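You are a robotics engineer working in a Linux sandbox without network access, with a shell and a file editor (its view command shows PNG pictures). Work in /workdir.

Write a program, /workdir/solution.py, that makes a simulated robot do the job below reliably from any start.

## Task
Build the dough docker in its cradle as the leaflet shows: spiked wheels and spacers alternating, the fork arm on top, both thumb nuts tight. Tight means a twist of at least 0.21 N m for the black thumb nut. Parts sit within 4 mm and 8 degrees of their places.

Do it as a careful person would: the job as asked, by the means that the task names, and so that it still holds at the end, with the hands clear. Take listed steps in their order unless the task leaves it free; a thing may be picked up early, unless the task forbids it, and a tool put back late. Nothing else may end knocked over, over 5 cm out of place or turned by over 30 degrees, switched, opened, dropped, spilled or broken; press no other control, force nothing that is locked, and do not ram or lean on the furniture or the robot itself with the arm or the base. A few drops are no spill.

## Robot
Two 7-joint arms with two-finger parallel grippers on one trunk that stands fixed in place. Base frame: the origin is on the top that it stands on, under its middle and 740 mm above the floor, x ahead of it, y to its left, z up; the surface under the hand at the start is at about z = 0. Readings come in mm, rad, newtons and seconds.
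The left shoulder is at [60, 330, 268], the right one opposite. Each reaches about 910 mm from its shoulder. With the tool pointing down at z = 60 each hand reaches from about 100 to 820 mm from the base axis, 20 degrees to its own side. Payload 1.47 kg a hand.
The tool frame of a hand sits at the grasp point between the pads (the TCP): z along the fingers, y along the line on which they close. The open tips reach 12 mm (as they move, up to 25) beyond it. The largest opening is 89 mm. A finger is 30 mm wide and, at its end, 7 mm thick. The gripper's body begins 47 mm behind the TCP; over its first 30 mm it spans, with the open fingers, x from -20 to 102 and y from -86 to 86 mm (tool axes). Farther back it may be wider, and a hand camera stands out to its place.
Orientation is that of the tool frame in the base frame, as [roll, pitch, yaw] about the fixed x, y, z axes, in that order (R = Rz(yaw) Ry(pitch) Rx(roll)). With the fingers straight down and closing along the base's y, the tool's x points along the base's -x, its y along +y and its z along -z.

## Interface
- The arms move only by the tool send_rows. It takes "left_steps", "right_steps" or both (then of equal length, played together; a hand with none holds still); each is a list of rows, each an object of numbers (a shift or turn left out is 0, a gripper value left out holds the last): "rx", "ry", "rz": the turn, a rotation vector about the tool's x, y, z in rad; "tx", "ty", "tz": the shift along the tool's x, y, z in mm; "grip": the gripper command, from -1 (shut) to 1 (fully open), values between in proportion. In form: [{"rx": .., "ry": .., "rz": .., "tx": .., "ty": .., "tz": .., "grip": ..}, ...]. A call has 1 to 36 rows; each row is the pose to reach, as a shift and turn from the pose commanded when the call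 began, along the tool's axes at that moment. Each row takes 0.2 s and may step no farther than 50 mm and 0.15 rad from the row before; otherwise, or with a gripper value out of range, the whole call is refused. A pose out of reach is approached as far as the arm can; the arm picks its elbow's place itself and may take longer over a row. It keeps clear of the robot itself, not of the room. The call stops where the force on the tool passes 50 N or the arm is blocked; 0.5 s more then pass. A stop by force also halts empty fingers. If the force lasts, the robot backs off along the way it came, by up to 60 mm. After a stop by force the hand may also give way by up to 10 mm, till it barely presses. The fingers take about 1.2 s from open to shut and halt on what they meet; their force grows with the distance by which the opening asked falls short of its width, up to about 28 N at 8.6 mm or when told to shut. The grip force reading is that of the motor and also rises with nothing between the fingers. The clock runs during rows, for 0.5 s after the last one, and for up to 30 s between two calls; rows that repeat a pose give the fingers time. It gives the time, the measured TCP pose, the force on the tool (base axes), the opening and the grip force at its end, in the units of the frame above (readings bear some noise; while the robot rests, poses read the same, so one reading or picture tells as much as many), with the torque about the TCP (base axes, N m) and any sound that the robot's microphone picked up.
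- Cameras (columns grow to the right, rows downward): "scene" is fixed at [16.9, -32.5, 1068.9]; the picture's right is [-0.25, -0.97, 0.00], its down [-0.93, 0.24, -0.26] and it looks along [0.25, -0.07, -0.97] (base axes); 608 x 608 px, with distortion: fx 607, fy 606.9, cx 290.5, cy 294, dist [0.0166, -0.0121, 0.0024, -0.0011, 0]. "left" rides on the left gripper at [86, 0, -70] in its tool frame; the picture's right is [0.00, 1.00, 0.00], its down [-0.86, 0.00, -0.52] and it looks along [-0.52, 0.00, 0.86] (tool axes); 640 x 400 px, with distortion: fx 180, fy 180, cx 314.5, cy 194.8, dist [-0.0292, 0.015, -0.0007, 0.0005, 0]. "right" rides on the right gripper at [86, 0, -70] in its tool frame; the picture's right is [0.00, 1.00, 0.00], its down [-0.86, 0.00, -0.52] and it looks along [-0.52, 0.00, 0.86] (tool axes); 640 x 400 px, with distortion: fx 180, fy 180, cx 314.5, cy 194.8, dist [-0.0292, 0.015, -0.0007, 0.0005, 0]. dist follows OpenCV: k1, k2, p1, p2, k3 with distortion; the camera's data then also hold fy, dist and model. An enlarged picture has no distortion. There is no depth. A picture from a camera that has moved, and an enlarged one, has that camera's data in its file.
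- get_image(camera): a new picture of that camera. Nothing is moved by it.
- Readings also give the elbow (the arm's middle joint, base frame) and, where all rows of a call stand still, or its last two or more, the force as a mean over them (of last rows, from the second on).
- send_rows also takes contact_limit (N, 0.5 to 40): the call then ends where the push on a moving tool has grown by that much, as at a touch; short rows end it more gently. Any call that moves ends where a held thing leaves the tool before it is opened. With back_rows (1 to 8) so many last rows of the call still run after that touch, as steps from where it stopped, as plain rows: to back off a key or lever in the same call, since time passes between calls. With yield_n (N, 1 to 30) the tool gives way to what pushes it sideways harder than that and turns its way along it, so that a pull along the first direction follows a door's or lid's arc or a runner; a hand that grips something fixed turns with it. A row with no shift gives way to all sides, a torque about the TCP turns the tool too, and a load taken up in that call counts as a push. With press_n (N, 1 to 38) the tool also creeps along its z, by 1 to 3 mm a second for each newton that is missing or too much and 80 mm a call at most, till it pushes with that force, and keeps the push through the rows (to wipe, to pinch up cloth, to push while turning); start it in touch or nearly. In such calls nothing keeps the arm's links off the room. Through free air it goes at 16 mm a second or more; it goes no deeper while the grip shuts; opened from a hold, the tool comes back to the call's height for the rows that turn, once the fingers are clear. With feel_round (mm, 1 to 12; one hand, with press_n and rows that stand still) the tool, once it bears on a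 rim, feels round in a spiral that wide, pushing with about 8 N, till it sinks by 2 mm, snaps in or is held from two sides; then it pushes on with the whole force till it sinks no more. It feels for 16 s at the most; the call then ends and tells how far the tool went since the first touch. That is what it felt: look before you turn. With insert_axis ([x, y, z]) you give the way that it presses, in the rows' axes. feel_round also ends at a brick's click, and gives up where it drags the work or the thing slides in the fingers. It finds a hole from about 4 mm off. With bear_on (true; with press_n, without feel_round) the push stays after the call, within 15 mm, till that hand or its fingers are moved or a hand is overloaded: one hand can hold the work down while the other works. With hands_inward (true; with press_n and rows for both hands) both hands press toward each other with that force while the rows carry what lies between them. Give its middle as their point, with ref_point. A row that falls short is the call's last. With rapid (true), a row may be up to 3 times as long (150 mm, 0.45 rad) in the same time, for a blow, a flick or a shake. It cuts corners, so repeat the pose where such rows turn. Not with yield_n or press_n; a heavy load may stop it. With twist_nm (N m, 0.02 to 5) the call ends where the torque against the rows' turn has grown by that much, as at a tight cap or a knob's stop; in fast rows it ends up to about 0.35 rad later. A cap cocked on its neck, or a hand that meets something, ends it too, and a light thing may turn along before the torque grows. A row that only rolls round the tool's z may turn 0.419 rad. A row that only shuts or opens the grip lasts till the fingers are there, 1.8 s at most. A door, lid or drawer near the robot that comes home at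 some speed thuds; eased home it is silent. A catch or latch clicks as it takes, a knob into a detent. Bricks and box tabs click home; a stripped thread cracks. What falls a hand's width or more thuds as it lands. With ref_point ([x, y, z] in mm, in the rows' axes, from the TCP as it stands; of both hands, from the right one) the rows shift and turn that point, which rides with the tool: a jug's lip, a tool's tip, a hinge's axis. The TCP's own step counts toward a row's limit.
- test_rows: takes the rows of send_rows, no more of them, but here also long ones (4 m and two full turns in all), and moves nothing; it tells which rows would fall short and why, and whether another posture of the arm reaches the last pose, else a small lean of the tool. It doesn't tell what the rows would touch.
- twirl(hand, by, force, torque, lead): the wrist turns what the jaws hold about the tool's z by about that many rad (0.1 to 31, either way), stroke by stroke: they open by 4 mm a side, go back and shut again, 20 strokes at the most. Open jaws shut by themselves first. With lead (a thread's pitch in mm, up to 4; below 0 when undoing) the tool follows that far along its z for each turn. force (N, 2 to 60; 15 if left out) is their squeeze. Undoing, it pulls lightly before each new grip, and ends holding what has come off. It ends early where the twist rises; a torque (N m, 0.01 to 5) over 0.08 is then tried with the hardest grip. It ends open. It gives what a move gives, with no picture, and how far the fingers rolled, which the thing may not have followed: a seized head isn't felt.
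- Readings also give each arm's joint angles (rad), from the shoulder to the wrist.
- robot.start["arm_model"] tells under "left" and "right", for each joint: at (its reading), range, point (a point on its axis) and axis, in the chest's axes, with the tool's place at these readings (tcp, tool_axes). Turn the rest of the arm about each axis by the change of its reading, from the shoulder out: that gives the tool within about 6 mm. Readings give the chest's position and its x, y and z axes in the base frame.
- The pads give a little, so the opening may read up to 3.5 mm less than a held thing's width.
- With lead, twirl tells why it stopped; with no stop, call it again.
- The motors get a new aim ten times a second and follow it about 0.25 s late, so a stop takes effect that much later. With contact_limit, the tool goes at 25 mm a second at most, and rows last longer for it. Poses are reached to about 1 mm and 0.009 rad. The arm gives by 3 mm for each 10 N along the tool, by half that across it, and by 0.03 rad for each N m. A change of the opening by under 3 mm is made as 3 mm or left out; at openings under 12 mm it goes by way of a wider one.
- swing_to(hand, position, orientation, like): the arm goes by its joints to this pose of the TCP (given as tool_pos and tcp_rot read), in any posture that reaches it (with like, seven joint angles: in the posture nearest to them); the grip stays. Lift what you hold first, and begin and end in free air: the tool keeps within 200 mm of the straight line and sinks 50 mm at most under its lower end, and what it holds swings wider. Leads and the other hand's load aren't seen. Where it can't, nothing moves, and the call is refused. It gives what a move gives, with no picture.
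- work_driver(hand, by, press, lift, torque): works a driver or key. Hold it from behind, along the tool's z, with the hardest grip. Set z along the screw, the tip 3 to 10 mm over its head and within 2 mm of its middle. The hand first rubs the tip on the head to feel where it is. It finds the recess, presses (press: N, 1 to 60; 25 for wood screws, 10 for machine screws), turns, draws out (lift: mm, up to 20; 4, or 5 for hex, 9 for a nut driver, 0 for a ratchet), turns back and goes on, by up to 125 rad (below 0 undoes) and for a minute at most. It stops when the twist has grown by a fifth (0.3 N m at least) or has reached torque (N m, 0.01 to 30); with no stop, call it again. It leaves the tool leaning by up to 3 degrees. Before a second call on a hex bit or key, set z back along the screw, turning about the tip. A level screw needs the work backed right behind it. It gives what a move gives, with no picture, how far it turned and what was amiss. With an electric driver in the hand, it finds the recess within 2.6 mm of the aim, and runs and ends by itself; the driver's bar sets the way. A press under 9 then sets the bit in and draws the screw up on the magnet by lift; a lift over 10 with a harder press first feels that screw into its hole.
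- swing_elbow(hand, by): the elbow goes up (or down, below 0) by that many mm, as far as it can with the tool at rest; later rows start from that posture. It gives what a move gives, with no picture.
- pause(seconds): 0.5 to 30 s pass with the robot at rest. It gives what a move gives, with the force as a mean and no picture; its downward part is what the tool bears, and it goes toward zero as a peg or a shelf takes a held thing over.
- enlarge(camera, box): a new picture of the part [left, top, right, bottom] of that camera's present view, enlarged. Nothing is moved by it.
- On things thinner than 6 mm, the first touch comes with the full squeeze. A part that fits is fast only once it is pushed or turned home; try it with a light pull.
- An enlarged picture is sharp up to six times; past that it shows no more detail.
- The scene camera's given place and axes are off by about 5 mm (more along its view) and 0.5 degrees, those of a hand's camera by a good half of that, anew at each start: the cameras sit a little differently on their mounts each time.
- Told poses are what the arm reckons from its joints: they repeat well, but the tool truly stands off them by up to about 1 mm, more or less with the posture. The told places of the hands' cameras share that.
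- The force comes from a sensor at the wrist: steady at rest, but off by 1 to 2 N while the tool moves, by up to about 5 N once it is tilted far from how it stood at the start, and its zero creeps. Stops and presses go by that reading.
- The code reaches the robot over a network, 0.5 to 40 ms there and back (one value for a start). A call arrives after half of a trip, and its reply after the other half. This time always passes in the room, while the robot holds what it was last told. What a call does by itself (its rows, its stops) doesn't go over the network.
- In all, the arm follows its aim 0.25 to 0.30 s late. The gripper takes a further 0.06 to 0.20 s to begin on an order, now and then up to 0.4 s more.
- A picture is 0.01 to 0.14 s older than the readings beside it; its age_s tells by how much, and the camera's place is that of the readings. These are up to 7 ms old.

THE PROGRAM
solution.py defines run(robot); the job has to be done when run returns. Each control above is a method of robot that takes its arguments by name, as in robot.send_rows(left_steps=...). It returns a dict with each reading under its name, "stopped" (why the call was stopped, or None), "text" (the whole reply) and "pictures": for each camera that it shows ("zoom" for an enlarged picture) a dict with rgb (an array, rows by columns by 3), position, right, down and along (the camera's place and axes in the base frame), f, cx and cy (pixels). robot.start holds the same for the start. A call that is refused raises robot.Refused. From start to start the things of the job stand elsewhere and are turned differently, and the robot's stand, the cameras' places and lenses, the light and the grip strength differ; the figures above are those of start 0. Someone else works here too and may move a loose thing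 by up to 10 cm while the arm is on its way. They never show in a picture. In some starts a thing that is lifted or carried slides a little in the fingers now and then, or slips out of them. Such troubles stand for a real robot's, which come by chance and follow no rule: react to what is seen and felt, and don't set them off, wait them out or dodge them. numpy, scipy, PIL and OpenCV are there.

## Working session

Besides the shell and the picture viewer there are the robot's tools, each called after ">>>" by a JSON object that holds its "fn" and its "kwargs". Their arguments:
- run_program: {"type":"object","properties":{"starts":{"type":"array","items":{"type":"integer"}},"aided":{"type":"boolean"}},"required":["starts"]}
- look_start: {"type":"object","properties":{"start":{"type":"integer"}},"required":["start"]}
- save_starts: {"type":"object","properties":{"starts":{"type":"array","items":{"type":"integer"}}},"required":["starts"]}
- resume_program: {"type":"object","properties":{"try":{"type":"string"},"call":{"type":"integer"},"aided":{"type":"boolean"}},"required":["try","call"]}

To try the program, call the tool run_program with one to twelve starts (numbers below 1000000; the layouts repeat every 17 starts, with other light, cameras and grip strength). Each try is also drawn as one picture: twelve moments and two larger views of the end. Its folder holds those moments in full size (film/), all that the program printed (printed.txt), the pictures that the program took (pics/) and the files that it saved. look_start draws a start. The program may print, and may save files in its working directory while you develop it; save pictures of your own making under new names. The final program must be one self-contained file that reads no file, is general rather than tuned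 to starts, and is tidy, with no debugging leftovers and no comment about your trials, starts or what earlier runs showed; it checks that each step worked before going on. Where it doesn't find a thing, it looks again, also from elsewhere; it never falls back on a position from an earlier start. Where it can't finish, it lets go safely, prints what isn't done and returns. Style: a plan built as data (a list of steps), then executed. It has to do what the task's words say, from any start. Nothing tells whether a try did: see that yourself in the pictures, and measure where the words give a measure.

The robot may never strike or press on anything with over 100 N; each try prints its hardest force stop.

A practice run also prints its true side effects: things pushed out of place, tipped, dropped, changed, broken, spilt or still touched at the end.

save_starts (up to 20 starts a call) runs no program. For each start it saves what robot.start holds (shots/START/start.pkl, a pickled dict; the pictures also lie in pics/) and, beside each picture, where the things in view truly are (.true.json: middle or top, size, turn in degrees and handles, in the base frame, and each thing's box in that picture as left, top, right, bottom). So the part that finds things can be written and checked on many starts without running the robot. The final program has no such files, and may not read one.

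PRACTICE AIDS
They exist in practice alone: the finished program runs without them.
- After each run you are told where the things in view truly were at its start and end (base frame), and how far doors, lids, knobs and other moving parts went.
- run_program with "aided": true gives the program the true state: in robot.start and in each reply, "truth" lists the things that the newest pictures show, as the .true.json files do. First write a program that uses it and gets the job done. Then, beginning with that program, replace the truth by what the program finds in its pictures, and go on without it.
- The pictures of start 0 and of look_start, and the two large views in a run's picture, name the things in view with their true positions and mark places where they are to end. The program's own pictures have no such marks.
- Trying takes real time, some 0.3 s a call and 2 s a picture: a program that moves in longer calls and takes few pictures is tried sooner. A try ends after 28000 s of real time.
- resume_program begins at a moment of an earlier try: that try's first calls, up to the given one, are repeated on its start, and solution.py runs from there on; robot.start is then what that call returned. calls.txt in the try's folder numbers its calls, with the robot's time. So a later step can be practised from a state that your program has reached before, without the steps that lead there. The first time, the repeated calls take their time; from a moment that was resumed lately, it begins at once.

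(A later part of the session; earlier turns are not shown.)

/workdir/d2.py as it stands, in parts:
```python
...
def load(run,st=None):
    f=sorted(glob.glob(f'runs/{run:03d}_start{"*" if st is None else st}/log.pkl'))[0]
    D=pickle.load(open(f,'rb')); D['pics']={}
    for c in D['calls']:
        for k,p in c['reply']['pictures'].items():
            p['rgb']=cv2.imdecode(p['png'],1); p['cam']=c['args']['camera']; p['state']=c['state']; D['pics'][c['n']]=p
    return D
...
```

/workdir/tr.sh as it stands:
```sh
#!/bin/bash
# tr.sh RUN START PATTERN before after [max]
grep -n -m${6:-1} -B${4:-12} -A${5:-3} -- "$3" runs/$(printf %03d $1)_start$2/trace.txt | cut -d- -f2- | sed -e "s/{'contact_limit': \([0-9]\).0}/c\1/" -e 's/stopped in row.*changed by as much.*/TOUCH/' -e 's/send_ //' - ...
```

>>> {"fn": "run_program", "kwargs": {"starts": [51,54,55,56,59,62,64,65,67,52,57,63]}}

```text
start 51: the program ran to its end; ended at 1783 s after 772 calls; force stops 0; side effects: none; picture: runs/032_start51/film.png
truly, at the start (base frame, mm): docker cradle middle [329.0, -205.0, 56.0], turned 37.0 degrees; docker frame middle [420.0, -465.0, 95.0], turned -90.0 degrees; spiked wheel middle [405.0, 20.0, 31.0], turned -90.0 degrees; spacer middle [300.0, -370.0, 19.0], turned -90.0 degrees; spiked wheel middle [405.0, 108.0, 31.0], turned -90.0 degrees; spacer middle [272.0, -408.0, 19.0], turned 89.0 degrees; spiked wheel middle [405.0, 196.0, 31.0], turned -90.0 degrees; spacer middle [287.0, -549.0, 19.0], turned 31.0 degrees; spiked wheel middle [315.0, 20.0, 31.0], turned -90.0 degrees; spacer middle [213.0, -510.0, 19.0], turned -136.0 degrees; spiked wheel middle [315.0, 108.0, 31.0], turned -90.0 degrees; spacer middle [138.0, -402.0, 12.0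], turned 156.0 degrees; spiked wheel middle [315.0, 196.0, 31.0], turned -90.0 degrees; spiked wheel middle [225.0, 20.0, 31.0], turned -90.0 degrees; fork arm middle [361.0, -460.0, 29.0], turned -90.0 degrees; black thumb nut middle [171.0, 242.0, 23.0], turned 172.0 degrees
truly, at the end (base frame, mm): docker cradle middle [329.0, -205.0, 56.0], turned 37.0 degrees; docker frame middle [346.0, -193.0, 100.0], turned 37.0 degrees; spiked wheel middle [278.0, -244.0, 58.0], turned -142.0 degrees; spiked wheel middle [278.0, -244.0, 114.0], turned -142.0 degrees; spiked wheel middle [278.0, -244.0, 152.0], turned -141.0 degrees; spiked wheel middle [278.0, -245.0, 39.0], turned -142.0 degrees; spiked wheel middle [278.0, -244.0, 95.0], turned -141.0 degrees; spiked wheel middle [278.0, -244.0, 133.0], turned -171.0 degrees; spiked wheel middle [278.0, -244.0, 77.0], turned -166.0 degrees; fork arm middle [302.0, -226.0, 163.0], turned 37.0 degrees; black thumb nut middle [326.0, -208.0, 175.0], turned -173.0 degrees; black thumb nut middle [278.0, -244.0, 175.0], turned -180.0 degrees; checked napkin middle [298.0, 502.0, 21.0], its own corners [[406.0, 561.0, 1.0], [346.0, 423.0, 1.0], [324.0, 463.0, 29.0], [163.0, 610.0, 1.0]], 27% lying open; frame rack middle [393.0, -452.0, 46.0], turned -90.0 degrees
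The dough docker is built.

start 54: the program ran to its end; ended at 1424 s after 628 calls; force stops 0; side effects: none; picture: runs/032_start54/film.png
truly, at the start (base frame, mm): docker cradle middle [342.0, -207.0, 56.0], turned 45.0 degrees; docker frame middle [470.0, -515.0, 95.0], turned -90.0 degrees; spiked wheel middle [455.0, -30.0, 31.0], turned -90.0 degrees; spacer middle [504.0, -341.0, 19.0], turned -174.0 degrees; spiked wheel middle [455.0, 58.0, 31.0], turned -90.0 degrees; spacer middle [350.0, -482.0, 19.0], turned -90.0 degrees; spiked wheel middle [455.0, 146.0, 31.0], turned -90.0 degrees; spacer middle [352.0, -621.0, 19.0], turned 113.0 degrees; spiked wheel middle [365.0, -30.0, 31.0], turned -90.0 degrees; spacer middle [221.0, -454.0, 19.0], turned 148.0 degrees; spiked wheel middle [365.0, 58.0, 31.0], turned -90.0 degrees; spacer middle [221.0, -596.0, 19.0], turned 103.0 degrees; spiked wheel middle [365.0, 146.0, 31.0], turned -90.0 degrees; spacer middle [275.0, -435.0, 19.0], turned -165.0 degrees; spiked wheel middle [275.0, -30.0, 31.0], turned -90.0 degrees; fork arm middle [411.0, -510.0, 29.0], turned -90.0 degrees
truly, at the end (base frame, mm): docker cradle middle [342.0, -207.0, 56.0], turned 45.0 degrees; docker frame middle [355.0, -193.0, 100.0], turned 46.0 degrees; spiked wheel middle [297.0, -254.0, 77.0], turned -134.0 degrees; spacer middle [296.0, -254.0, 48.0], turned -171.0 degrees; spiked wheel middle [296.0, -254.0, 114.0], turned -133.0 degrees; spiked wheel middle [296.0, -254.0, 152.0], turned -133.0 degrees; spiked wheel middle [296.0, -254.0, 39.0], turned -132.0 degrees; spacer middle [297.0, -254.0, 142.0], turned -164.0 degrees; spiked wheel middle [296.0, -254.0, 95.0], turned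 -133.0 degrees; spiked wheel middle [296.0, -254.0, 133.0], turned -133.0 degrees; spiked wheel middle [297.0, -254.0, 58.0], turned -134.0 degrees; fork arm middle [317.0, -233.0, 163.0], turned 46.0 degrees; black thumb nut middle [296.0, -254.0, 175.0], turned 106.0 degrees; black thumb nut middle [338.0, -211.0, 175.0], turned 171.0 degrees; checked napkin middle [348.0, 452.0, 21.0], its own corners [[456.0, 511.0, 1.0], [396.0, 373.0, 1.0], [374.0, 413.0, 29.0], [213.0, 560.0, 1.0]], 27% lying open; frame rack middle [443.0, -502.0, 46.0], turned -90.0 degrees
The dough docker is built.

start 55: the program ran to its end; ended at 1805 s after 680 calls; force stops 0; side effects: none; picture: runs/032_start55/film.png
truly, at the start (base frame, mm): docker cradle middle [340.0, -153.0, 56.0], turned -54.0 degrees; docker frame middle [420.0, -465.0, 95.0], turned -90.0 degrees; spiked wheel middle [405.0, 20.0, 31.0], turned -90.0 degrees; spacer middle [284.0, -371.0, 19.0], turned -112.0 degrees; spiked wheel middle [405.0, 108.0, 31.0], turned -90.0 degrees; spacer middle [303.0, -574.0, 19.0], turned 8.0 degrees; spiked wheel middle [405.0, 196.0, 31.0], turned -90.0 degrees; spacer middle [300.0, -494.0, 19.0], turned -90.0 degrees; spiked wheel middle [315.0, 20.0, 31.0], turned -90.0 degrees; spacer middle [196.0, -406.0, 19.0], turned -137.0 degrees; spiked wheel middle [315.0, 108.0, 31.0], turned -90.0 degrees; spiked wheel middle [315.0, 196.0, 31.0], turned -90.0 degrees; spacer middle [229.0, -547.0, 19.0], turned 8.0 degrees; spiked wheel middle [225.0, 20.0, 31.0], turned -90.0 degrees; fork arm middle [361.0, -460.0, 29.0], turned -90.0 degrees; black thumb nut middle [240.0, 113.0, 23.0], turned 38.0 degrees
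truly, at the end (base frame, mm): docker cradle middle [339.0, -153.0, 56.0], turned -54.0 degrees; docker frame middle [351.0, -169.0, 100.0], turned -53.0 degrees; spiked wheel middle [300.0, -101.0, 58.0], turned -142.0 degrees; spacer middle [300.0, -101.0, 105.0], turned -88.0 degrees; spiked wheel middle [300.0, -101.0, 114.0], turned -142.0 degrees; spiked wheel middle [300.0, -101.0, 152.0], turned -142.0 degrees; spacer middle [300.0, -101.0, 48.0], turned -67.0 degrees; spiked wheel middle [300.0, -101.0, 39.0], turned -143.0 degrees; spiked wheel middle [300.0, -101.0, 95.0], turned -148.0 degrees; spiked wheel middle [300.0, -101.0, 133.0], turned -172.0 degrees; spiked wheel middle [300.0, -101.0, 77.0], turned -172.0 degrees; fork arm middle [318.0, -125.0, 163.0], turned -53.0 degrees; black thumb nut middle [300.0, -101.0, 175.0], turned -28.0 degrees; black thumb nut middle [336.0, -149.0, 175.0], turned -130.0 degrees; checked napkin middle [298.0, 502.0, 21.0], its own corners [[406.0, 561.0, 1.0], [346.0, 423.0, 1.0], [324.0, 463.0, 29.0], [163.0, 610.0, 1.0]], 27% lying open; frame rack middle [393.0, -452.0, 46.0], turned -90.0 degrees
Trouble with the thumb nut tight on the axle: the thumb nut is no longer where it was.
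The dough docker is built.

start 56: the program ran to its end; ended at 1634 s after 856 calls; force stops 0; side effects: none; picture: runs/032_start56/film.png
truly, at the start (base frame, mm): docker cradle middle [327.0, -173.0, 56.0], turned 101.0 degrees; docker frame middle [420.0, -465.0, 95.0], turned -90.0 degrees; spiked wheel middle [405.0, 20.0, 31.0], turned -90.0 degrees; spacer middle [460.0, -301.0, 19.0], turned -34.0 degrees; spiked wheel middle [405.0, 108.0, 31.0], turned -90.0 degrees; spacer middle [300.0, -432.0, 19.0], turned -90.0 degrees; spiked wheel middle [405.0, 196.0, 31.0], turned -90.0 degrees; spacer middle [297.0, -534.0, 19.0], turned -170.0 degrees; spiked wheel middle [315.0, 20.0, 31.0], turned -90.0 degrees; spacer middle [230.0, -505.0, 19.0], turned 81.0 degrees; spiked wheel middle [315.0, 108.0, 31.0], turned -90.0 degrees; spacer middle [147.0, -434.0, 19.0], turned -122.0 degrees; spiked wheel middle [315.0, 196.0, 31.0], turned -90.0 degrees; spacer middle [234.0, -573.0, 19.0], turned -26.0 degrees; spiked wheel middle [225.0, 20.0, 31.0], turned -90.0 degrees; fork arm middle [361.0, -460.0, 29.0], turned -90.0 degrees
truly, at the end (base frame, mm): docker cradle middle [327.0, -173.0, 56.0], turned 101.0 degrees; docker frame middle [316.0, -115.0, 104.0], turned 100.0 degrees; spiked wheel middle [405.0, 20.0, 31.0], turned -90.0 degrees; spacer middle [460.0, -301.0, 19.0], turned -34.0 degrees; spiked wheel middle [405.0, 108.0, 31.0], turned -90.0 degrees; spacer middle [300.0, -432.0, 19.0], turned -90.0 degrees; spiked wheel middle [405.0, 196.0, 31.0], turned -90.0 degrees; spacer middle [297.0, -534.0, 19.0], turned -170.0 degrees; spiked wheel middle [315.0, 20.0, 31.0], turned -90.0 degrees; spacer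 middle [230.0, -505.0, 19.0], turned 81.0 degrees; spiked wheel middle [315.0, 108.0, 31.0], turned -90.0 degrees; spacer middle [147.0, -434.0, 19.0], turned -122.0 degrees; spiked wheel middle [315.0, 196.0, 31.0], turned -90.0 degrees; spacer middle [234.0, -573.0, 19.0], turned -26.0 degrees; spiked wheel middle [225.0, 20.0, 31.0], turned -90.0 degrees; fork arm middle [361.0, -460.0, 29.0], turned -90.0 degrees
Trouble with the frame in the cradle: the frame slipped out of the fingers.
Trouble with the frame in the cradle: the frame is not to be seen.
Trouble with the frame in the cradle: the frame is not to be seen.
Trouble with the frame in the cradle: the frame is not to be seen.
Trouble with the frame in the cradle: the frame is not to be seen.
Trouble with the frame in the cradle: the frame is not to be seen.
Trouble with the frame in the cradle: the frame is not to be seen.
Trouble with the frame in the cradle: the frame is not to be seen.
Trouble with the frame in the cradle: the frame is not to be seen.
Trouble with the frame in the cradle: the frame is not to be seen.
Trouble with the frame in the cradle: the frame is not to be seen.
Trouble with the frame in the cradle: the frame is not to be seen.
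Not done: frame in the cradle; spiked wheel 1 on the axle; spacer 1 on the axle; spiked wheel 2 on the axle; spacer 2 on the axle; spiked wheel 3 on the axle; spacer 3 on the axle; spiked wheel 4 on the axle; spacer 4 on the axle; spiked wheel 5 on the axle; spacer 5 on the axle; spiked wheel 6 on the axle; spacer 6 on the axle; spiked wheel 7 on the axle; fork arm on the studs; thumb nut tight on the axle; thumb nut tight on the post.

start 59: the program ran to its end; ended at 1604 s after 624 calls; force stops 0; side effects: none; picture: runs/032_start59/film.png
truly, at the start (base frame, mm): docker cradle middle [305.0, -185.0, 56.0], turned -90.0 degrees; docker frame middle [420.0, -465.0, 95.0], turned -90.0 degrees; spiked wheel middle [405.0, 20.0, 31.0], turned -90.0 degrees; spacer middle [411.0, -139.0, 19.0], turned 94.0 degrees; spiked wheel middle [405.0, 108.0, 31.0], turned -90.0 degrees; spacer middle [300.0, -432.0, 19.0], turned -90.0 degrees; spiked wheel middle [405.0, 196.0, 31.0], turned -90.0 degrees; spacer middle [300.0, -494.0, 19.0], turned -90.0 degrees; spiked wheel middle [315.0, 20.0, 31.0], turned -90.0 degrees; spacer middle [180.0, -544.0, 19.0], turned -135.0 degrees; spiked wheel middle [315.0, 108.0, 31.0], turned -90.0 degrees; spacer middle [157.0, -402.0, 19.0], turned -154.0 degrees; spiked wheel middle [315.0, 196.0, 31.0], turned -90.0 degrees; spacer middle [250.0, -587.0, 19.0], turned -178.0 degrees; spiked wheel middle [225.0, 20.0, 31.0], turned -90.0 degrees; fork arm middle [361.0, -460.0, 29.0], turned -90.0 degrees
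truly, at the end (base frame, mm): docker cradle middle [305.0, -185.0, 56.0], turned -90.0 degrees; docker frame middle [305.0, -205.0, 100.0], turned -89.0 degrees; spiked wheel middle [304.0, -121.0, 77.0], turned -179.0 degrees; spacer middle [304.0, -120.0, 48.0], turned 28.0 degrees; spiked wheel middle [304.0, -120.0, 114.0], turned -178.0 degrees; spacer middle [304.0, -120.0, 67.0], turned -104.0 degrees; spiked wheel middle [304.0, -120.0, 152.0], turned -178.0 degrees; spacer middle [304.0, -120.0, 86.0], turned -103.0 degrees; spiked wheel middle [304.0, -120.0, 39.0], turned -178.0 degrees; spacer middle [304.0, -120.0, 105.0], turned -118.0 degrees; spiked wheel middle [304.0, -120.0, 95.0], turned -179.0 degrees; spacer middle [304.0, -120.0, 142.0], turned -151.0 degrees; spiked wheel middle [304.0, -120.0, 133.0], turned 152.0 degrees; spacer middle [304.0, -120.0, 124.0], turned -162.0 degrees; spiked wheel middle [304.0, -121.0, 58.0], turned 148.0 degrees; fork arm middle [305.0, -149.0, 163.0], turned -90.0 degrees
Trouble with the frame in the cradle: the left camera's views of the cradle do not agree.
The dough docker is built.

start 62: the program ran to its end; ended at 1635 s after 637 calls; force stops 0; side effects: none; picture: runs/032_start62/film.png
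truly, at the start (base frame, mm): docker cradle middle [330.0, -84.0, 56.0], turned 9.0 degrees; docker frame middle [420.0, -365.0, 95.0], turned -90.0 degrees; spiked wheel middle [405.0, 120.0, 31.0], turned -90.0 degrees; spacer middle [415.0, -206.0, 19.0], turned -162.0 degrees; spiked wheel middle [405.0, 208.0, 31.0], turned -90.0 degrees; spacer middle [303.0, -410.0, 19.0], turned 140.0 degrees; spiked wheel middle [405.0, 296.0, 31.0], turned -90.0 degrees; spacer middle [288.0, -487.0, 19.0], turned 44.0 degrees; spiked wheel middle [315.0, 120.0, 31.0], turned -90.0 degrees; spacer middle [170.0, -274.0, 19.0], turned 104.0 degrees; spiked wheel middle [315.0, 208.0, 31.0], turned -90.0 degrees; spacer middle [188.0, -387.0, 19.0], turned 134.0 degrees; spiked wheel middle [315.0, 296.0, 31.0], turned -90.0 degrees; spacer middle [230.0, -464.0, 19.0], turned -115.0 degrees; spiked wheel middle [225.0, 120.0, 31.0], turned -90.0 degrees; fork arm middle [361.0, -360.0, 29.0], turned -90.0 degrees
truly, at the end (base frame, mm): docker cradle middle [330.0, -84.0, 56.0], turned 9.0 degrees; docker frame middle [351.0, -81.0, 100.0], turned 9.0 degrees; spiked wheel middle [266.0, -95.0, 58.0], turned -80.0 degrees; spacer middle [267.0, -95.0, 48.0], turned -121.0 degrees; spiked wheel middle [267.0, -95.0, 114.0], turned -79.0 degrees; spacer middle [267.0, -95.0, 67.0], turned -148.0 degrees; spiked wheel middle [267.0, -95.0, 152.0], turned -108.0 degrees; spiked wheel middle [267.0, -95.0, 39.0], turned -108.0 degrees; spacer middle [267.0, -95.0, 105.0], turned 131.0 degrees; spiked wheel middle [267.0, -95.0, 95.0], turned -109.0 degrees; spacer middle [267.0, -95.0, 124.0], turned -139.0 degrees; spiked wheel middle [267.0, -95.0, 133.0], turned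 -79.0 degrees; spacer middle [267.0, -95.0, 142.0], turned -17.0 degrees; spiked wheel middle [267.0, -95.0, 77.0], turned -110.0 degrees; fork arm middle [296.0, -90.0, 163.0], turned 10.0 degrees; black thumb nut middle [326.0, -85.0, 175.0], turned -94.0 degrees
The dough docker is built.

start 64: the program ran to its end; ended at 1633 s after 640 calls; force stops 0; side effects: none; picture: runs/032_start64/film.png
truly, at the start (base frame, mm): docker cradle middle [297.0, -193.0, 56.0], turned 140.0 degrees; docker frame middle [420.0, -465.0, 95.0], turned -90.0 degrees; spiked wheel middle [405.0, 20.0, 31.0], turned -90.0 degrees; spacer middle [300.0, -370.0, 19.0], turned -90.0 degrees; spiked wheel middle [405.0, 108.0, 31.0], turned -90.0 degrees; spacer middle [289.0, -568.0, 19.0], turned 118.0 degrees; spiked wheel middle [405.0, 196.0, 31.0], turned -90.0 degrees; spacer middle [308.0, -428.0, 19.0], turned -148.0 degrees; spiked wheel middle [315.0, 20.0, 31.0], turned -90.0 degrees; spacer middle [171.0, -552.0, 19.0], turned -111.0 degrees; spiked wheel middle [315.0, 108.0, 31.0], turned -90.0 degrees; spacer middle [150.0, -478.0, 19.0], turned -130.0 degrees; spiked wheel middle [315.0, 196.0, 31.0], turned -90.0 degrees; spacer middle [193.0, -420.0, 19.0], turned -55.0 degrees; spiked wheel middle [225.0, 20.0, 31.0], turned -90.0 degrees; fork arm middle [361.0, -460.0, 29.0], turned -90.0 degrees
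truly, at the end (base frame, mm): docker cradle middle [297.0, -193.0, 56.0], turned 140.0 degrees; docker frame middle [281.0, -180.0, 100.0], turned 140.0 degrees; spiked wheel middle [346.0, -234.0, 77.0], turned -41.0 degrees; spiked wheel middle [346.0, -234.0, 114.0], turned -39.0 degrees; spiked wheel middle [347.0, -234.0, 152.0], turned -39.0 degrees; spiked wheel middle [346.0, -235.0, 39.0], turned -40.0 degrees; spiked wheel middle [347.0, -234.0, 95.0], turned -72.0 degrees; spiked wheel middle [347.0, -234.0, 133.0], turned -69.0 degrees; spiked wheel middle [346.0, -234.0, 58.0], turned -70.0 degrees; fork arm middle [324.0, -215.0, 163.0], turned 140.0 degrees; black thumb nut middle [300.0, -196.0, 175.0], turned 64.0 degrees; black thumb nut middle [346.0, -234.0, 175.0], turned 116.0 degrees; checked napkin middle [298.0, 502.0, 21.0], its own corners [[406.0, 561.0, 1.0], [346.0, 423.0, 1.0], [324.0, 463.0, 29.0], [163.0, 610.0, 1.0]], 27% lying open; frame rack middle [393.0, -452.0, 46.0], turned -90.0 degrees
Trouble with the thumb nut tight on the axle: the thumb nut slipped out of the fingers.
Trouble with the thumb nut tight on the axle: the thumb nut slipped out of the fingers.
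The dough docker is built.

start 65: the program ran to its end; ended at 23 s after 36 calls; force stops 0; side effects: none; picture: runs/032_start65/film.png
truly, at the start (base frame, mm): docker cradle middle [357.0, -89.0, 56.0], turned 116.0 degrees; docker frame middle [420.0, -365.0, 95.0], turned -90.0 degrees; spiked wheel middle [405.0, 120.0, 31.0], turned -90.0 degrees; spacer middle [300.0, -270.0, 19.0], turned -90.0 degrees; spiked wheel middle [405.0, 208.0, 31.0], turned -90.0 degrees; spacer middle [289.0, -438.0, 19.0], turned 79.0 degrees; spiked wheel middle [405.0, 296.0, 31.0], turned -90.0 degrees; spacer middle [300.0, -394.0, 19.0], turned -90.0 degrees; spiked wheel middle [315.0, 120.0, 31.0], turned -90.0 degrees; spacer middle [245.0, -451.0, 19.0], turned 146.0 degrees; spiked wheel middle [315.0, 208.0, 31.0], turned -90.0 degrees; spiked wheel middle [315.0, 296.0, 31.0], turned -90.0 degrees; spiked wheel middle [225.0, 120.0, 31.0], turned -90.0 degrees; fork arm middle [361.0, -360.0, 29.0], turned -90.0 degrees; black thumb nut middle [248.0, 317.0, 23.0], turned 61.0 degrees; black thumb nut middle [176.0, 271.0, 23.0], turned -36.0 degrees
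truly, at the end (base frame, mm): docker cradle middle [357.0, -89.0, 56.0], turned 116.0 degrees; docker frame middle [420.0, -365.0, 95.0], turned -90.0 degrees; spiked wheel middle [405.0, 120.0, 31.0], turned -90.0 degrees; spacer middle [300.0, -270.0, 19.0], turned -90.0 degrees; spiked wheel middle [405.0, 208.0, 31.0], turned -90.0 degrees; spacer middle [289.0, -438.0, 19.0], turned 79.0 degrees; spiked wheel middle [405.0, 296.0, 31.0], turned -90.0 degrees; spacer middle [300.0, -394.0, 19.0], turned -90.0 degrees; spiked wheel middle [315.0, 120.0, 31.0], turned -90.0 degrees; spacer middle [245.0, -451.0, 19.0], turned 146.0 degrees; spiked wheel middle [315.0, 208.0, 31.0], turned -90.0 degrees; spiked wheel middle [315.0, 296.0, 31.0], turned -90.0 degrees; spiked wheel middle [225.0, 120.0, 31.0], turned -90.0 degrees; fork arm middle [361.0, -360.0, 29.0], turned -90.0 degrees; black thumb nut middle [248.0, 317.0, 23.0], turned 61.0 degrees; black thumb nut middle [176.0, 271.0, 23.0], turned -36.0 degrees
Trouble with the frame in the cradle: the board is not to be seen.
Trouble with the frame in the cradle: the board is not to be seen.
Trouble with the frame in the cradle: the board is not to be seen.
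Trouble with the frame in the cradle: the board is not to be seen.
Trouble with the frame in the cradle: the board is not to be seen.
Trouble with the frame in the cradle: the board is not to be seen.
Trouble with the frame in the cradle: the board is not to be seen.
Trouble with the frame in the cradle: the board is not to be seen.
Trouble with the frame in the cradle: the board is not to be seen.
Trouble with the frame in the cradle: the board is not to be seen.
Trouble with the frame in the cradle: the board is not to be seen.
Trouble with the frame in the cradle: the board is not to be seen.
Not done: frame in the cradle; spiked wheel 1 on the axle; spacer 1 on the axle; spiked wheel 2 on the axle; spacer 2 on the axle; spiked wheel 3 on the axle; spacer 3 on the axle; spiked wheel 4 on the axle; spacer 4 on the axle; spiked wheel 5 on the axle; spacer 5 on the axle; spiked wheel 6 on the axle; spacer 6 on the axle; spiked wheel 7 on the axle; fork arm on the studs; thumb nut tight on the axle; thumb nut tight on the post.

start 67: the program ran to its end; ended at 2959 s after 1149 calls; force stops 0; side effects: none; picture: runs/032_start67/film.png
truly, at the start (base frame, mm): docker cradle middle [385.0, -260.0, 56.0], turned -4.0 degrees; docker frame middle [470.0, -565.0, 95.0], turned -90.0 degrees; spiked wheel middle [455.0, -80.0, 31.0], turned -90.0 degrees; spacer middle [431.0, -374.0, 19.0], turned 87.0 degrees; spiked wheel middle [455.0, 8.0, 31.0], turned -90.0 degrees; spacer middle [331.0, -528.0, 19.0], turned -180.0 degrees; spiked wheel middle [455.0, 96.0, 31.0], turned -90.0 degrees; spacer middle [349.0, -619.0, 19.0], turned -139.0 degrees; spiked wheel middle [365.0, -80.0, 31.0], turned -90.0 degrees; spacer middle [247.0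, -598.0, 19.0], turned 21.0 degrees; spiked wheel middle [365.0, 8.0, 31.0], turned -90.0 degrees; spacer middle [230.0, -452.0, 19.0], turned -125.0 degrees; spiked wheel middle [365.0, 96.0, 31.0], turned -90.0 degrees; spacer middle [288.0, -413.0, 19.0], turned 137.0 degrees; spiked wheel middle [275.0, -80.0, 31.0], turned -90.0 degrees; fork arm middle [411.0, -560.0, 29.0], turned -90.0 degrees
truly, at the end (base frame, mm): docker cradle middle [385.0, -260.0, 56.0], turned -4.0 degrees; docker frame middle [405.0, -261.0, 100.0], turned -4.0 degrees; spiked wheel middle [321.0, -256.0, 58.0], turned -93.0 degrees; spacer middle [320.0, -256.0, 48.0], turned 125.0 degrees; spiked wheel middle [321.0, -256.0, 114.0], turned -93.0 degrees; spacer middle [321.0, -256.0, 86.0], turned -109.0 degrees; spiked wheel middle [320.0, -256.0, 152.0], turned -93.0 degrees; spacer middle [321.0, -256.0, 105.0], turned -54.0 degrees; spiked wheel middle [321.0, -256.0, 39.0], turned -96.0 degrees; spacer middle [321.0, -256.0, 124.0], turned 122.0 degrees; spiked wheel middle [320.0, -256.0, 95.0], turned -94.0 degrees; spacer middle [321.0, -256.0, 142.0], turned -55.0 degrees; spiked wheel middle [320.0, -256.0, 133.0], turned -94.0 degrees; spacer middle [321.0, -256.0, 67.0], turned -165.0 degrees; spiked wheel middle [320.0, -256.0, 77.0], turned -93.0 degrees; fork arm middle [351.0, -257.0, 163.0], turned -4.0 degrees
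Trouble with the thumb nut tight on the post: neither hand can get hold of the thumb nut.
Trouble with the thumb nut tight on the post: the thumb nut is not to be seen.
Trouble with the thumb nut tight on the post: the fingers shut to 0 mm, which is not the thumb nut.
The dough docker is built.

start 52: the program ran to its end; ended at 1748 s after 659 calls; force stops 0; side effects: none; picture: runs/032_start52/film.png
truly, at the start (base frame, mm): docker cradle middle [482.0, -241.0, 54.0], turned 176.0 degrees; docker frame middle [470.0, -465.0, 95.0], turned -90.0 degrees; spiked wheel middle [455.0, 20.0, 31.0], turned -90.0 degrees; spacer middle [324.0, -375.0, 19.0], turned -18.0 degrees; spiked wheel middle [455.0, 108.0, 31.0], turned -90.0 degrees; spacer middle [350.0, -432.0, 19.0], turned -90.0 degrees; spiked wheel middle [455.0, 196.0, 31.0], turned -90.0 degrees; spacer middle [380.0, -589.0, 19.0], turned 57.0 degrees; spiked wheel middle [365.0, 20.0, 31.0], turned -90.0 degrees; spacer middle [258.0, -556.0, 19.0], turned -69.0 degrees; spiked wheel middle [365.0, 108.0, 31.0], turned -90.0 degrees; spacer middle [180.0, -331.0, 5.0], turned 135.0 degrees; spiked wheel middle [365.0, 196.0, 31.0], turned -90.0 degrees; spacer middle [201.0, -474.0, 19.0], turned -96.0 degrees; spiked wheel middle [275.0, 20.0, 31.0], turned -90.0 degrees; fork arm middle [411.0, -460.0, 29.0], turned -90.0 degrees
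truly, at the end (base frame, mm): docker cradle middle [482.0, -241.0, 54.0], turned 176.0 degrees; docker frame middle [462.0, -240.0, 99.0], turned 176.0 degrees; spiked wheel middle [547.0, -245.0, 36.0], turned -3.0 degrees; spacer middle [547.0, -245.0, 46.0], turned 126.0 degrees; spiked wheel middle [548.0, -245.0, 93.0], turned -3.0 degrees; spacer middle [547.0, -245.0, 65.0], turned 57.0 degrees; spiked wheel middle [548.0, -245.0, 130.0], turned -3.0 degrees; spiked wheel middle [547.0, -246.0, 55.0], turned -3.0 degrees; spiked wheel middle [548.0, -245.0, 112.0], turned -3.0 degrees; spacer middle [548.0, -245.0, 121.0], turned -109.0 degrees; spiked wheel middle [548.0, -245.0, 149.0], turned -3.0 degrees; spacer middle [548.0, -245.0, 140.0], turned 69.0 degrees; spiked wheel middle [547.0, -245.0, 74.0], turned -3.0 degrees; fork arm middle [519.0, -243.0, 161.0], turned 176.0 degrees; black thumb nut middle [548.0, -245.0, 172.0], turned -149.0 degrees; black thumb nut middle [488.0, -242.0, 173.0], turned 28.0 degrees
Trouble with the thumb nut tight on the post: the thumb nut is no longer where it was.
The dough docker is built.

start 57: the program ran to its end; ended at 1447 s after 558 calls; force stops 0; side effects: none; picture: runs/032_start57/film.png
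truly, at the start (base frame, mm): docker cradle middle [352.0, -287.0, 56.0], turned 77.0 degrees; docker frame middle [420.0, -565.0, 95.0], turned -90.0 degrees; spiked wheel middle [405.0, -80.0, 31.0], turned -90.0 degrees; spacer middle [464.0, -414.0, 19.0], turned -42.0 degrees; spiked wheel middle [405.0, 8.0, 31.0], turned -90.0 degrees; spacer middle [291.0, -642.0, 19.0], turned 127.0 degrees; spiked wheel middle [405.0, 96.0, 31.0], turned -90.0 degrees; spacer middle [279.0, -536.0, 19.0], turned -77.0 degrees; spiked wheel middle [315.0, -80.0, 31.0], turned -90.0 degrees; spacer middle [164.0, -495.0, 19.0], turned -153.0 degrees; spiked wheel middle [315.0, 8.0, 31.0], turned -90.0 degrees; spacer middle [192.0, -424.0, 19.0], turned 158.0 degrees; spiked wheel middle [315.0, 96.0, 31.0], turned -90.0 degrees; spacer middle [257.0, -490.0, 19.0], turned 118.0 degrees; spiked wheel middle [225.0, -80.0, 31.0], turned -90.0 degrees; fork arm middle [361.0, -560.0, 29.0], turned -90.0 degrees
truly, at the end (base frame, mm): docker cradle middle [352.0, -287.0, 56.0], turned 77.0 degrees; docker frame middle [356.0, -267.0, 100.0], turned 77.0 degrees; spiked wheel middle [338.0, -350.0, 58.0], turned -102.0 degrees; spacer middle [338.0, -349.0, 48.0], turned 9.0 degrees; spiked wheel middle [338.0, -350.0, 114.0], turned -102.0 degrees; spiked wheel middle [338.0, -349.0, 152.0], turned -102.0 degrees; spacer middle [338.0, -349.0, 86.0], turned -1.0 degrees; spiked wheel middle [338.0, -349.0, 39.0], turned -104.0 degrees; spiked wheel middle [338.0, -350.0, 95.0], turned -103.0 degrees; spacer middle [338.0, -350.0, 124.0], turned -124.0 degrees; spiked wheel middle [338.0, -349.0, 133.0], turned -102.0 degrees; spacer middle [338.0, -349.0, 67.0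], turned -156.0 degrees; spiked wheel middle [338.0, -349.0, 77.0], turned -103.0 degrees; fork arm middle [345.0, -321.0, 163.0], turned 77.0 degrees; black thumb nut middle [351.0, -291.0, 175.0], turned -128.0 degrees; black thumb nut middle [338.0, -349.0, 175.0], turned -118.0 degrees
The dough docker is built.

start 63: the program ran to its end; ended at 1857 s after 690 calls; force stops 0; side effects: none; picture: runs/032_start63/film.png
truly, at the start (base frame, mm): docker cradle middle [324.0, -185.0, 56.0], turned 177.0 degrees; docker frame middle [420.0, -465.0, 95.0], turned -90.0 degrees; spiked wheel middle [405.0, 20.0, 31.0], turned -90.0 degrees; spacer middle [388.0, -314.0, 19.0], turned -99.0 degrees; spiked wheel middle [405.0, 108.0, 31.0], turned -90.0 degrees; spacer middle [289.0, -426.0, 19.0], turned 47.0 degrees; spiked wheel middle [405.0, 196.0, 31.0], turned -90.0 degrees; spacer middle [309.0, -541.0, 19.0], turned 11.0 degrees; spiked wheel middle [315.0, 20.0, 31.0], turned -90.0 degrees; spacer middle [193.0, -481.0, 19.0], turned -128.0 degrees; spiked wheel middle [315.0, 108.0, 31.0], turned -90.0 degrees; spacer middle [173.0, -379.0, 19.0], turned 54.0 degrees; spiked wheel middle [315.0, 196.0, 31.0], turned -90.0 degrees; spacer middle [214.0, -427.0, 19.0], turned -108.0 degrees; spiked wheel middle [225.0, 20.0, 31.0], turned -90.0 degrees; fork arm middle [361.0, -460.0, 29.0], turned -90.0 degrees
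truly, at the end (base frame, mm): docker cradle middle [324.0, -185.0, 56.0], turned 177.0 degrees; docker frame middle [304.0, -185.0, 100.0], turned 178.0 degrees; spiked wheel middle [389.0, -188.0, 77.0], turned -5.0 degrees; spacer middle [389.0, -188.0, 48.0], turned 28.0 degrees; spiked wheel middle [389.0, -188.0, 114.0], turned -2.0 degrees; spiked wheel middle [389.0, -188.0, 152.0], turned 0.0 degrees; spiked wheel middle [389.0, -188.0, 39.0], turned 1.0 degrees; spiked wheel middle [389.0, -188.0, 95.0], turned -32.0 degrees; spiked wheel middle [389.0, -188.0, 133.0], turned -31.0 degrees; spiked wheel middle [389.0, -188.0, 58.0], turned -32.0 degrees; fork arm middle [359.0, -188.0, 163.0], turned 178.0 degrees; black thumb nut middle [389.0, -188.0, 175.0], turned 55.0 degrees; black thumb nut middle [329.0, -186.0, 175.0], turned 110.0 degrees; checked napkin middle [298.0, 502.0, 21.0], its own corners [[406.0, 561.0, 1.0], [346.0, 423.0, 1.0], [324.0, 463.0, 29.0], [163.0, 610.0, 1.0]], 27% lying open; frame rack middle [393.0, -452.0, 46.0], turned -90.0 degrees
Trouble with the spacer 3 on the axle: the spacer slipped out of the fingers.
Trouble with the thumb nut tight on the axle: the nut does not come to rest on the stud.
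Trouble with the thumb nut tight on the axle: the left hand met something on its way.
The dough docker is built.
```

```bash
cd /workdir; W=170 ./tr.sh 32 56 "frame slipped" 26 40 | sed 's/head pan.*//'
```

```text
#111 enlarge left 
EXAMINE thumb nut 0.77 [153.47 210.45  22.93] yaw -0.0 tilt 1.2
#112 306s swing l  [245.9, 173.0, 254.6] F [-0.1, -0.6, 0.5] w 88.8 0.2
#113 enlarge left 
#114 312s swing l  [241.7, 245.0, 255.0] F [0.2, -0.6, 0.6] w 88.8 0.0
#115 enlarge left 
EXAMINE thumb nut 0.78 [202.54 175.69  22.66] yaw -0.0 tilt 0.5
LEVEL 0.0 [-0.   -0.34 -0.29 -0.48  0.36 -0.11  0.75 -0.26  0.23  0.18  0.34 -1.06  0.63  0.29  0.05  0.21 -0.07 -0.34]
PICK right frame [ 419.52 -465.22   18.  ] heading -90 tilt 33 [-36.05   0.    81.44] 27.0
#116 318s swing l  [224.4, 468.3, 389.3] F [-0.1, -0.4, 0.5] w 88.8 0.0
#117 321s swing r  [419.7, -479.4, 259.4] F [-0.2, 0.1, 0.2] w 88.8 0.1
#118 323s r  [419.4, -479.3, 259.5] F [0.5, -0.2, 0.1] w 39.6 0.0
#119 enlarge right 
follow frame 0.76 [ 419.7  -465.66   18.06] by [ 0.18 -0.44  0.06] [ 0.   -0.35  0.08]
#120 328s r c7 [419.3, -479.6, 150.8] F [0.4, -0.3, 0.2] w 39.6 0.0
#121 enlarge right 
follow frame 0.72 [ 419.84 -465.67   18.2 ] by [ 0.13 -0.01  0.14] [ 0.   -0.06 -0.01]
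#122 330s r c7 [419.8, -479.7, 131.0] F [0.3, -0.1, -0.2] w 39.6 0.0
#123 332s r c5 [419.7, -479.6, 106.2] F [0.5, -0.5, 0.3] w 39.6 0.0
#124 334s r  [419.9, -479.7, 106.3] F [0.7, -0.4, 0.6] w 26.6 28.0
#125 335s r c7 [420.2, -480.1, 130.7] F [0.5, -0.2, -4.1] w 26.6 27.9
#126 337s r  [419.2, -479.4, 257.4] F [0.5, -0.1, -4.1] w 26.6 28.3
#127 344s swing r  [263.4, -75.6, 257.7] F [0.1, 0.1, -3.8] w 26.6 27.7
#128 enlarge right 
follow cradle 0.9 [ 333.42 -207.88   22.98] by [ 0.44 -0.21 -0.02] [ 0.11 -0.02  0.15]
#129 346s r  [320.8, -139.6, 258.1] F [-0.3, 0.3, 0.4] w 0.0 8.8 heard: thud stopped in row 4 (right hand): the held thing left the tool; the commanded pose is now the me
>> Trouble with the frame in the cradle: the frame slipped out of the fingers.
#130 349s swing r  [325.1, -248.7, 290.2] F [0.2, 0.2, 0.3] w 0.0 19.9
#131 enlarge right 
hints frame True []
hints frame False []
#132 353s swing r  [197.6, -435.8, 290.4] F [0.1, 0.2, 0.3] w 0.0 19.6
#133 enlarge right 
#134 355s swing r  [397.8, -435.5, 290.0] F [0.0, 0.3, 0.2] w 0.0 20.2
#135 enlarge right 
#136 357s swing r  [283.7, -291.9, 289.9] F [0.2, 0.2, 0.4] w 0.0 20.1
#137 enlarge right 
#138 358s swing r  [291.3, -347.5, 289.8] F [0.2, 0.2, 0.4] w 0.0 19.7
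#139 enlarge right 
#140 363s swing r  [148.5, -45.5, 290.1] F [0.2, 0.2, 0.4] w 0.0 20.2
#141 enlarge right 
#142 365s swing r  [398.3, -156.3, 290.1] F [0.0, 0.1, 0.5] w 0.0 19.8
#143 enlarge right 
#144 368s swing r  [349.2, 203.3, 289.9] F [0.1, 0.2, 0.5] w 0.0 19.8
#145 enlarge right 
#146 371s swing r  [198.6, 94.6, 290.0] F [0.1, 0.2, 0.4] w 0.0 20.1
#147 enlarge right 
hints frame True []
hints frame False []
#148 376s swing r  [117.4, -650.2, 290.2] F [0.1, 0.2, 0.4] w 0.0 20.8
#149 enlarge right 
#150 379s swing r  [184.0, -646.7, 289.8] F [0.1, 0.4, 0.5] w 0.0 20.1
#151 enlarge right 
#152 381s swing r  [364.3, -646.6, 289.8] F [-0.2, 0.6, 0.2] w 0.0 19.9
#153 enlarge right 
#154 383s swing r  [363.9, -407.5, 290.4] F [-0.3, 0.2, 0.3] w 0.0 20.3
#155 enlarge right 
#156 384s swing r  [293.9, -387.4, 290.7] F [-0.5, -0.2, 0.7] w 0.0 19.7
#157 enlarge right 
#158 389s swing r  [203.6, -415.3, 289.8] F [-0.1, 0.4, 0.4] w 0.0 20.2
#159 enlarge right 
#160 394s swing r  [116.6, -131.2, 290.3] F [0.1, -0.1, 0.5] w 0.0 19.4
#161 enlarge right 
#162 402s swing r  [183.8, -175.2, 290.3] F [-0.2, 0.3, 0.4] w 0.0 19.9
#163 enlarge right 
#164 406s swing r  [477.9, -280.9, 289.7] F [-0.1, -0.2, 0.5] w 0.0 19.6
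#165 enlarge right 
```

View /workdir/runs/032_start56/film.png

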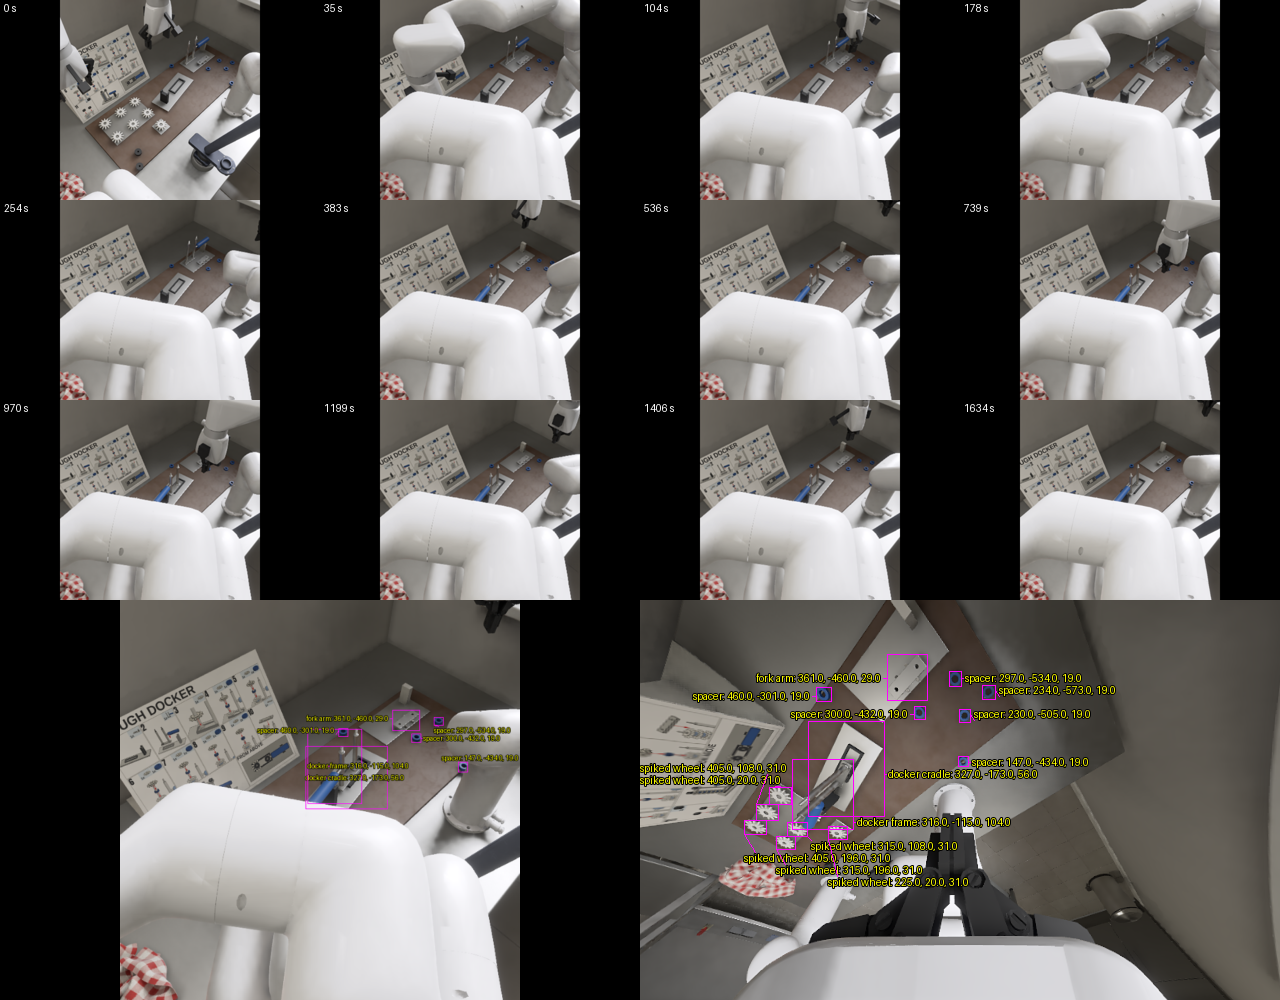

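```bash
cd /workdir && cat d2.py | head -50; cat > t29.py <<'EOF'
from d2 import *
D=load(32,65)
ims=[]
for c in D['calls'][:3]:
    p=next(iter(c['reply']['pictures'].values())); im=cv2.cvtColor(cv2.imdecode(p['png'],1),cv2.COLOR_RGB2BGR); ims.append(cv2.resize(im,None,fx=500/im.shape[0],fy=500/im.shape[0]))
cv2.imwrite('v/a.png',np.hstack(ims))
EOF
python3 t29.py
```

```text
import pickle,glob,json,re,math,numpy as np,cv2
from PIL import Image
from dev import tile, truth, start
import core
from core import *
np.set_printoptions(precision=2,suppress=True,linewidth=200)
def load(run,st=None):
    f=sorted(glob.glob(f'runs/{run:03d}_start{"*" if st is None else st}/log.pkl'))[0]
    D=pickle.load(open(f,'rb')); D['pics']={}
    for c in D['calls']:
        for k,p in c['reply']['pictures'].items():
            p['rgb']=cv2.imdecode(p['png'],1); p['cam']=c['args']['camera']; p['state']=c['state']; D['pics'][c['n']]=p
    return D
def view_old(D,n,mend=np.eye(4)):
    p=D['pics'][n]; c=p['cam']
    if c=='scene': return View(p)
    s=D['start']; T=pose(s[c+'_tool_pos'],Rotation.from_euler('xyz',s[c+'_tcp_rot']).as_rotvec())
    mount=inverse(T)@camera_frame(s['pictures'][c])
    return View(p,mend,camera_frame(p)@inverse(mount),p['state'][c+'_grip_width'])
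def ortho(v,c,z,hx,hy,res,yaw=0,grid=None):
    xs=np.arange(-hx,hx,res); ys=np.arange(hy,-hy,-res); U,V=np.meshgrid(xs,ys)
    X=np.stack([c[0]+U*np.cos(yaw)-V*np.sin(yaw),c[1]+U*np.sin(yaw)+V*np.cos(yaw),0*U+z],-1)
    uv=v.project(X).astype(np.float32)
    im=np.clip(cv2.remap(v.rgb,uv[...,0],uv[...,1],cv2.INTER_CUBIC),0,255).astype(np.uint8)
    if grid:
        for g in np.arange(-2000,2000,grid):
            u=int(round((g+hx)/res)); w=int(round((hy-g)/res))
            if 0<=u<im.shape[1]: im[::4,u]=(255,0,0); cv2.putText(im,'%g'%g,(u+2,12),0,.4,(255,255,0))
            if 0<=w<im.shape[0]: im[w,::4]=(255,0,0); cv2.putText(im,'%g'%g,(2,w-2),0,.4,(255,255,0))
    return im
def F(i): return np.array([t for t in truth(i%17) if t['name']=='docker frame'][0]['centre'])
def label(im,s):
    im=np.ascontiguousarray(im); cv2.putText(im,str(s),(4,im.shape[0]-6),0,.5,(0,255,0),1); return im
```

View /workdir/v/a.png

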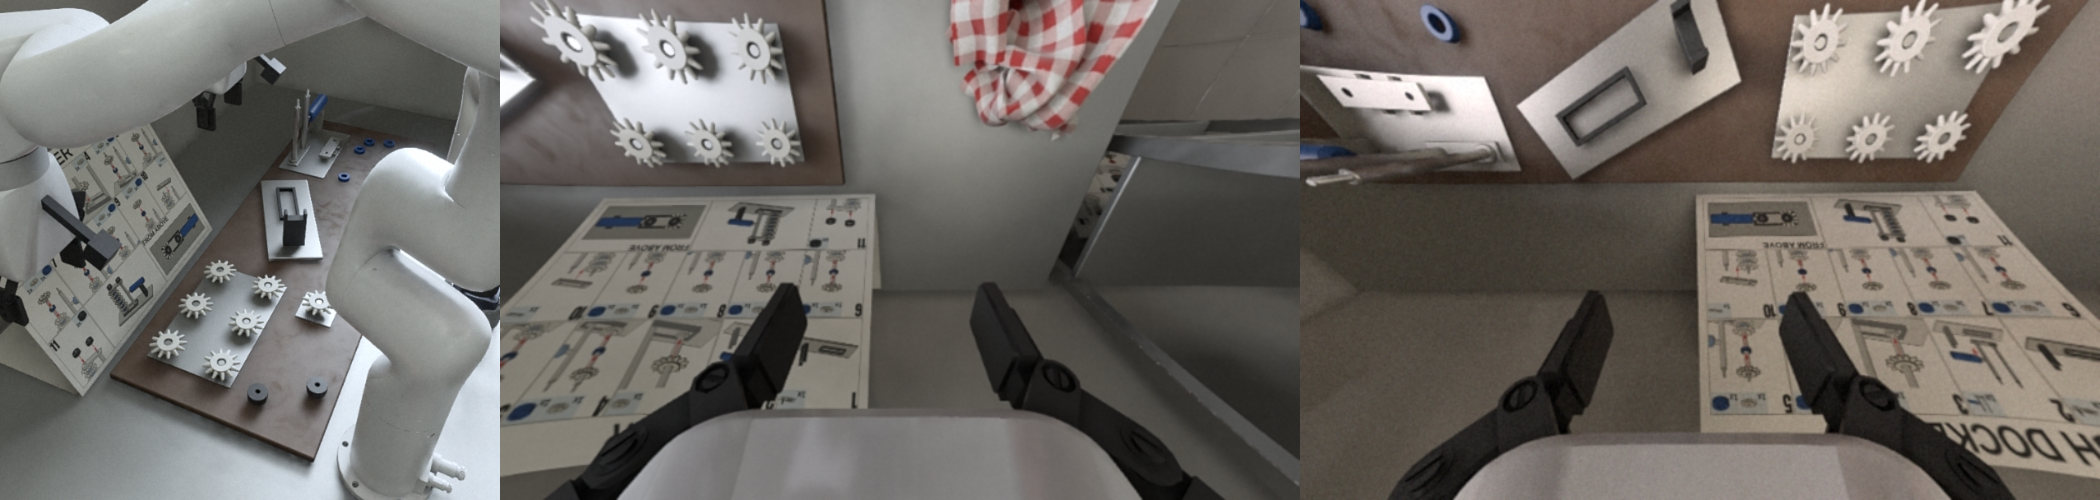

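```bash
cd /workdir && ls shots | tr '\n' ' '; grep -n "def start\|def truth" -A6 dev.py | head -30
```

```text
0 1 10 11 12 13 14 15 16 2 3 4 5 6 7 8 9 4:def start(i): return pickle.load(open(f'shots/{i}/start.pkl','rb'))
5:def truth(i):
6-    T={}
7-    for c in ('scene','left','right'):
8-        for t in json.load(open(f'shots/{i}/pics/000_{c}.true.json'))['things']: T[(t['name'],tuple(t['centre']))]=t
9-    return list(T.values())
10-def log(run):
11-    return pickle.load(open(glob.glob(f'runs/{run:03d}_*/log.pkl')[0],'rb'))
```

>>> {"fn": "save_starts", "kwargs": {"starts": [14,31,48,65,82,99,2,19,36,53,70,11,28,45,62,79,13,30,47,64]}}

```text
shots/14: start.pkl, pics/000_scene.true.json, pics/000_right.true.json, pics/000_left.true.json
shots/31: start.pkl, pics/000_scene.true.json, pics/000_right.true.json, pics/000_left.true.json
shots/48: start.pkl, pics/000_scene.true.json, pics/000_right.true.json, pics/000_left.true.json
shots/65: start.pkl, pics/000_scene.true.json, pics/000_right.true.json, pics/000_left.true.json
shots/82: start.pkl, pics/000_scene.true.json, pics/000_right.true.json, pics/000_left.true.json
shots/99: start.pkl, pics/000_scene.true.json, pics/000_right.true.json, pics/000_left.true.json
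shots/2: start.pkl, pics/000_scene.true.json, pics/000_right.true.json, pics/000_left.true.json
shots/19: start.pkl, pics/000_scene.true.json, pics/000_right.true.json, pics/000_left.true.json
shots/36: start.pkl, pics/000_scene.true.json, pics/000_right.true.json, pics/000_left.true.json
shots/53: start.pkl, pics/000_scene.true.json, pics/000_right.true.json, pics/000_left.true.json
shots/70: start.pkl, pics/000_scene.true.json, pics/000_right.true.json, pics/000_left.true.json
shots/11: start.pkl, pics/000_scene.true.json, pics/000_right.true.json, pics/000_left.true.json
shots/28: start.pkl, pics/000_scene.true.json, pics/000_right.true.json, pics/000_left.true.json
shots/45: start.pkl, pics/000_scene.true.json, pics/000_right.true.json, pics/000_left.true.json
shots/62: start.pkl, pics/000_scene.true.json, pics/000_right.true.json, pics/000_left.true.json
shots/79: start.pkl, pics/000_scene.true.json, pics/000_right.true.json, pics/000_left.true.json
shots/13: start.pkl, pics/000_scene.true.json, pics/000_right.true.json, pics/000_left.true.json
shots/30: start.pkl, pics/000_scene.true.json, pics/000_right.true.json, pics/000_left.true.json
shots/47: start.pkl, pics/000_scene.true.json, pics/000_right.true.json, pics/000_left.true.json
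shots/64: start.pkl, pics/000_scene.true.json, pics/000_right.true.json, pics/000_left.true.json
```

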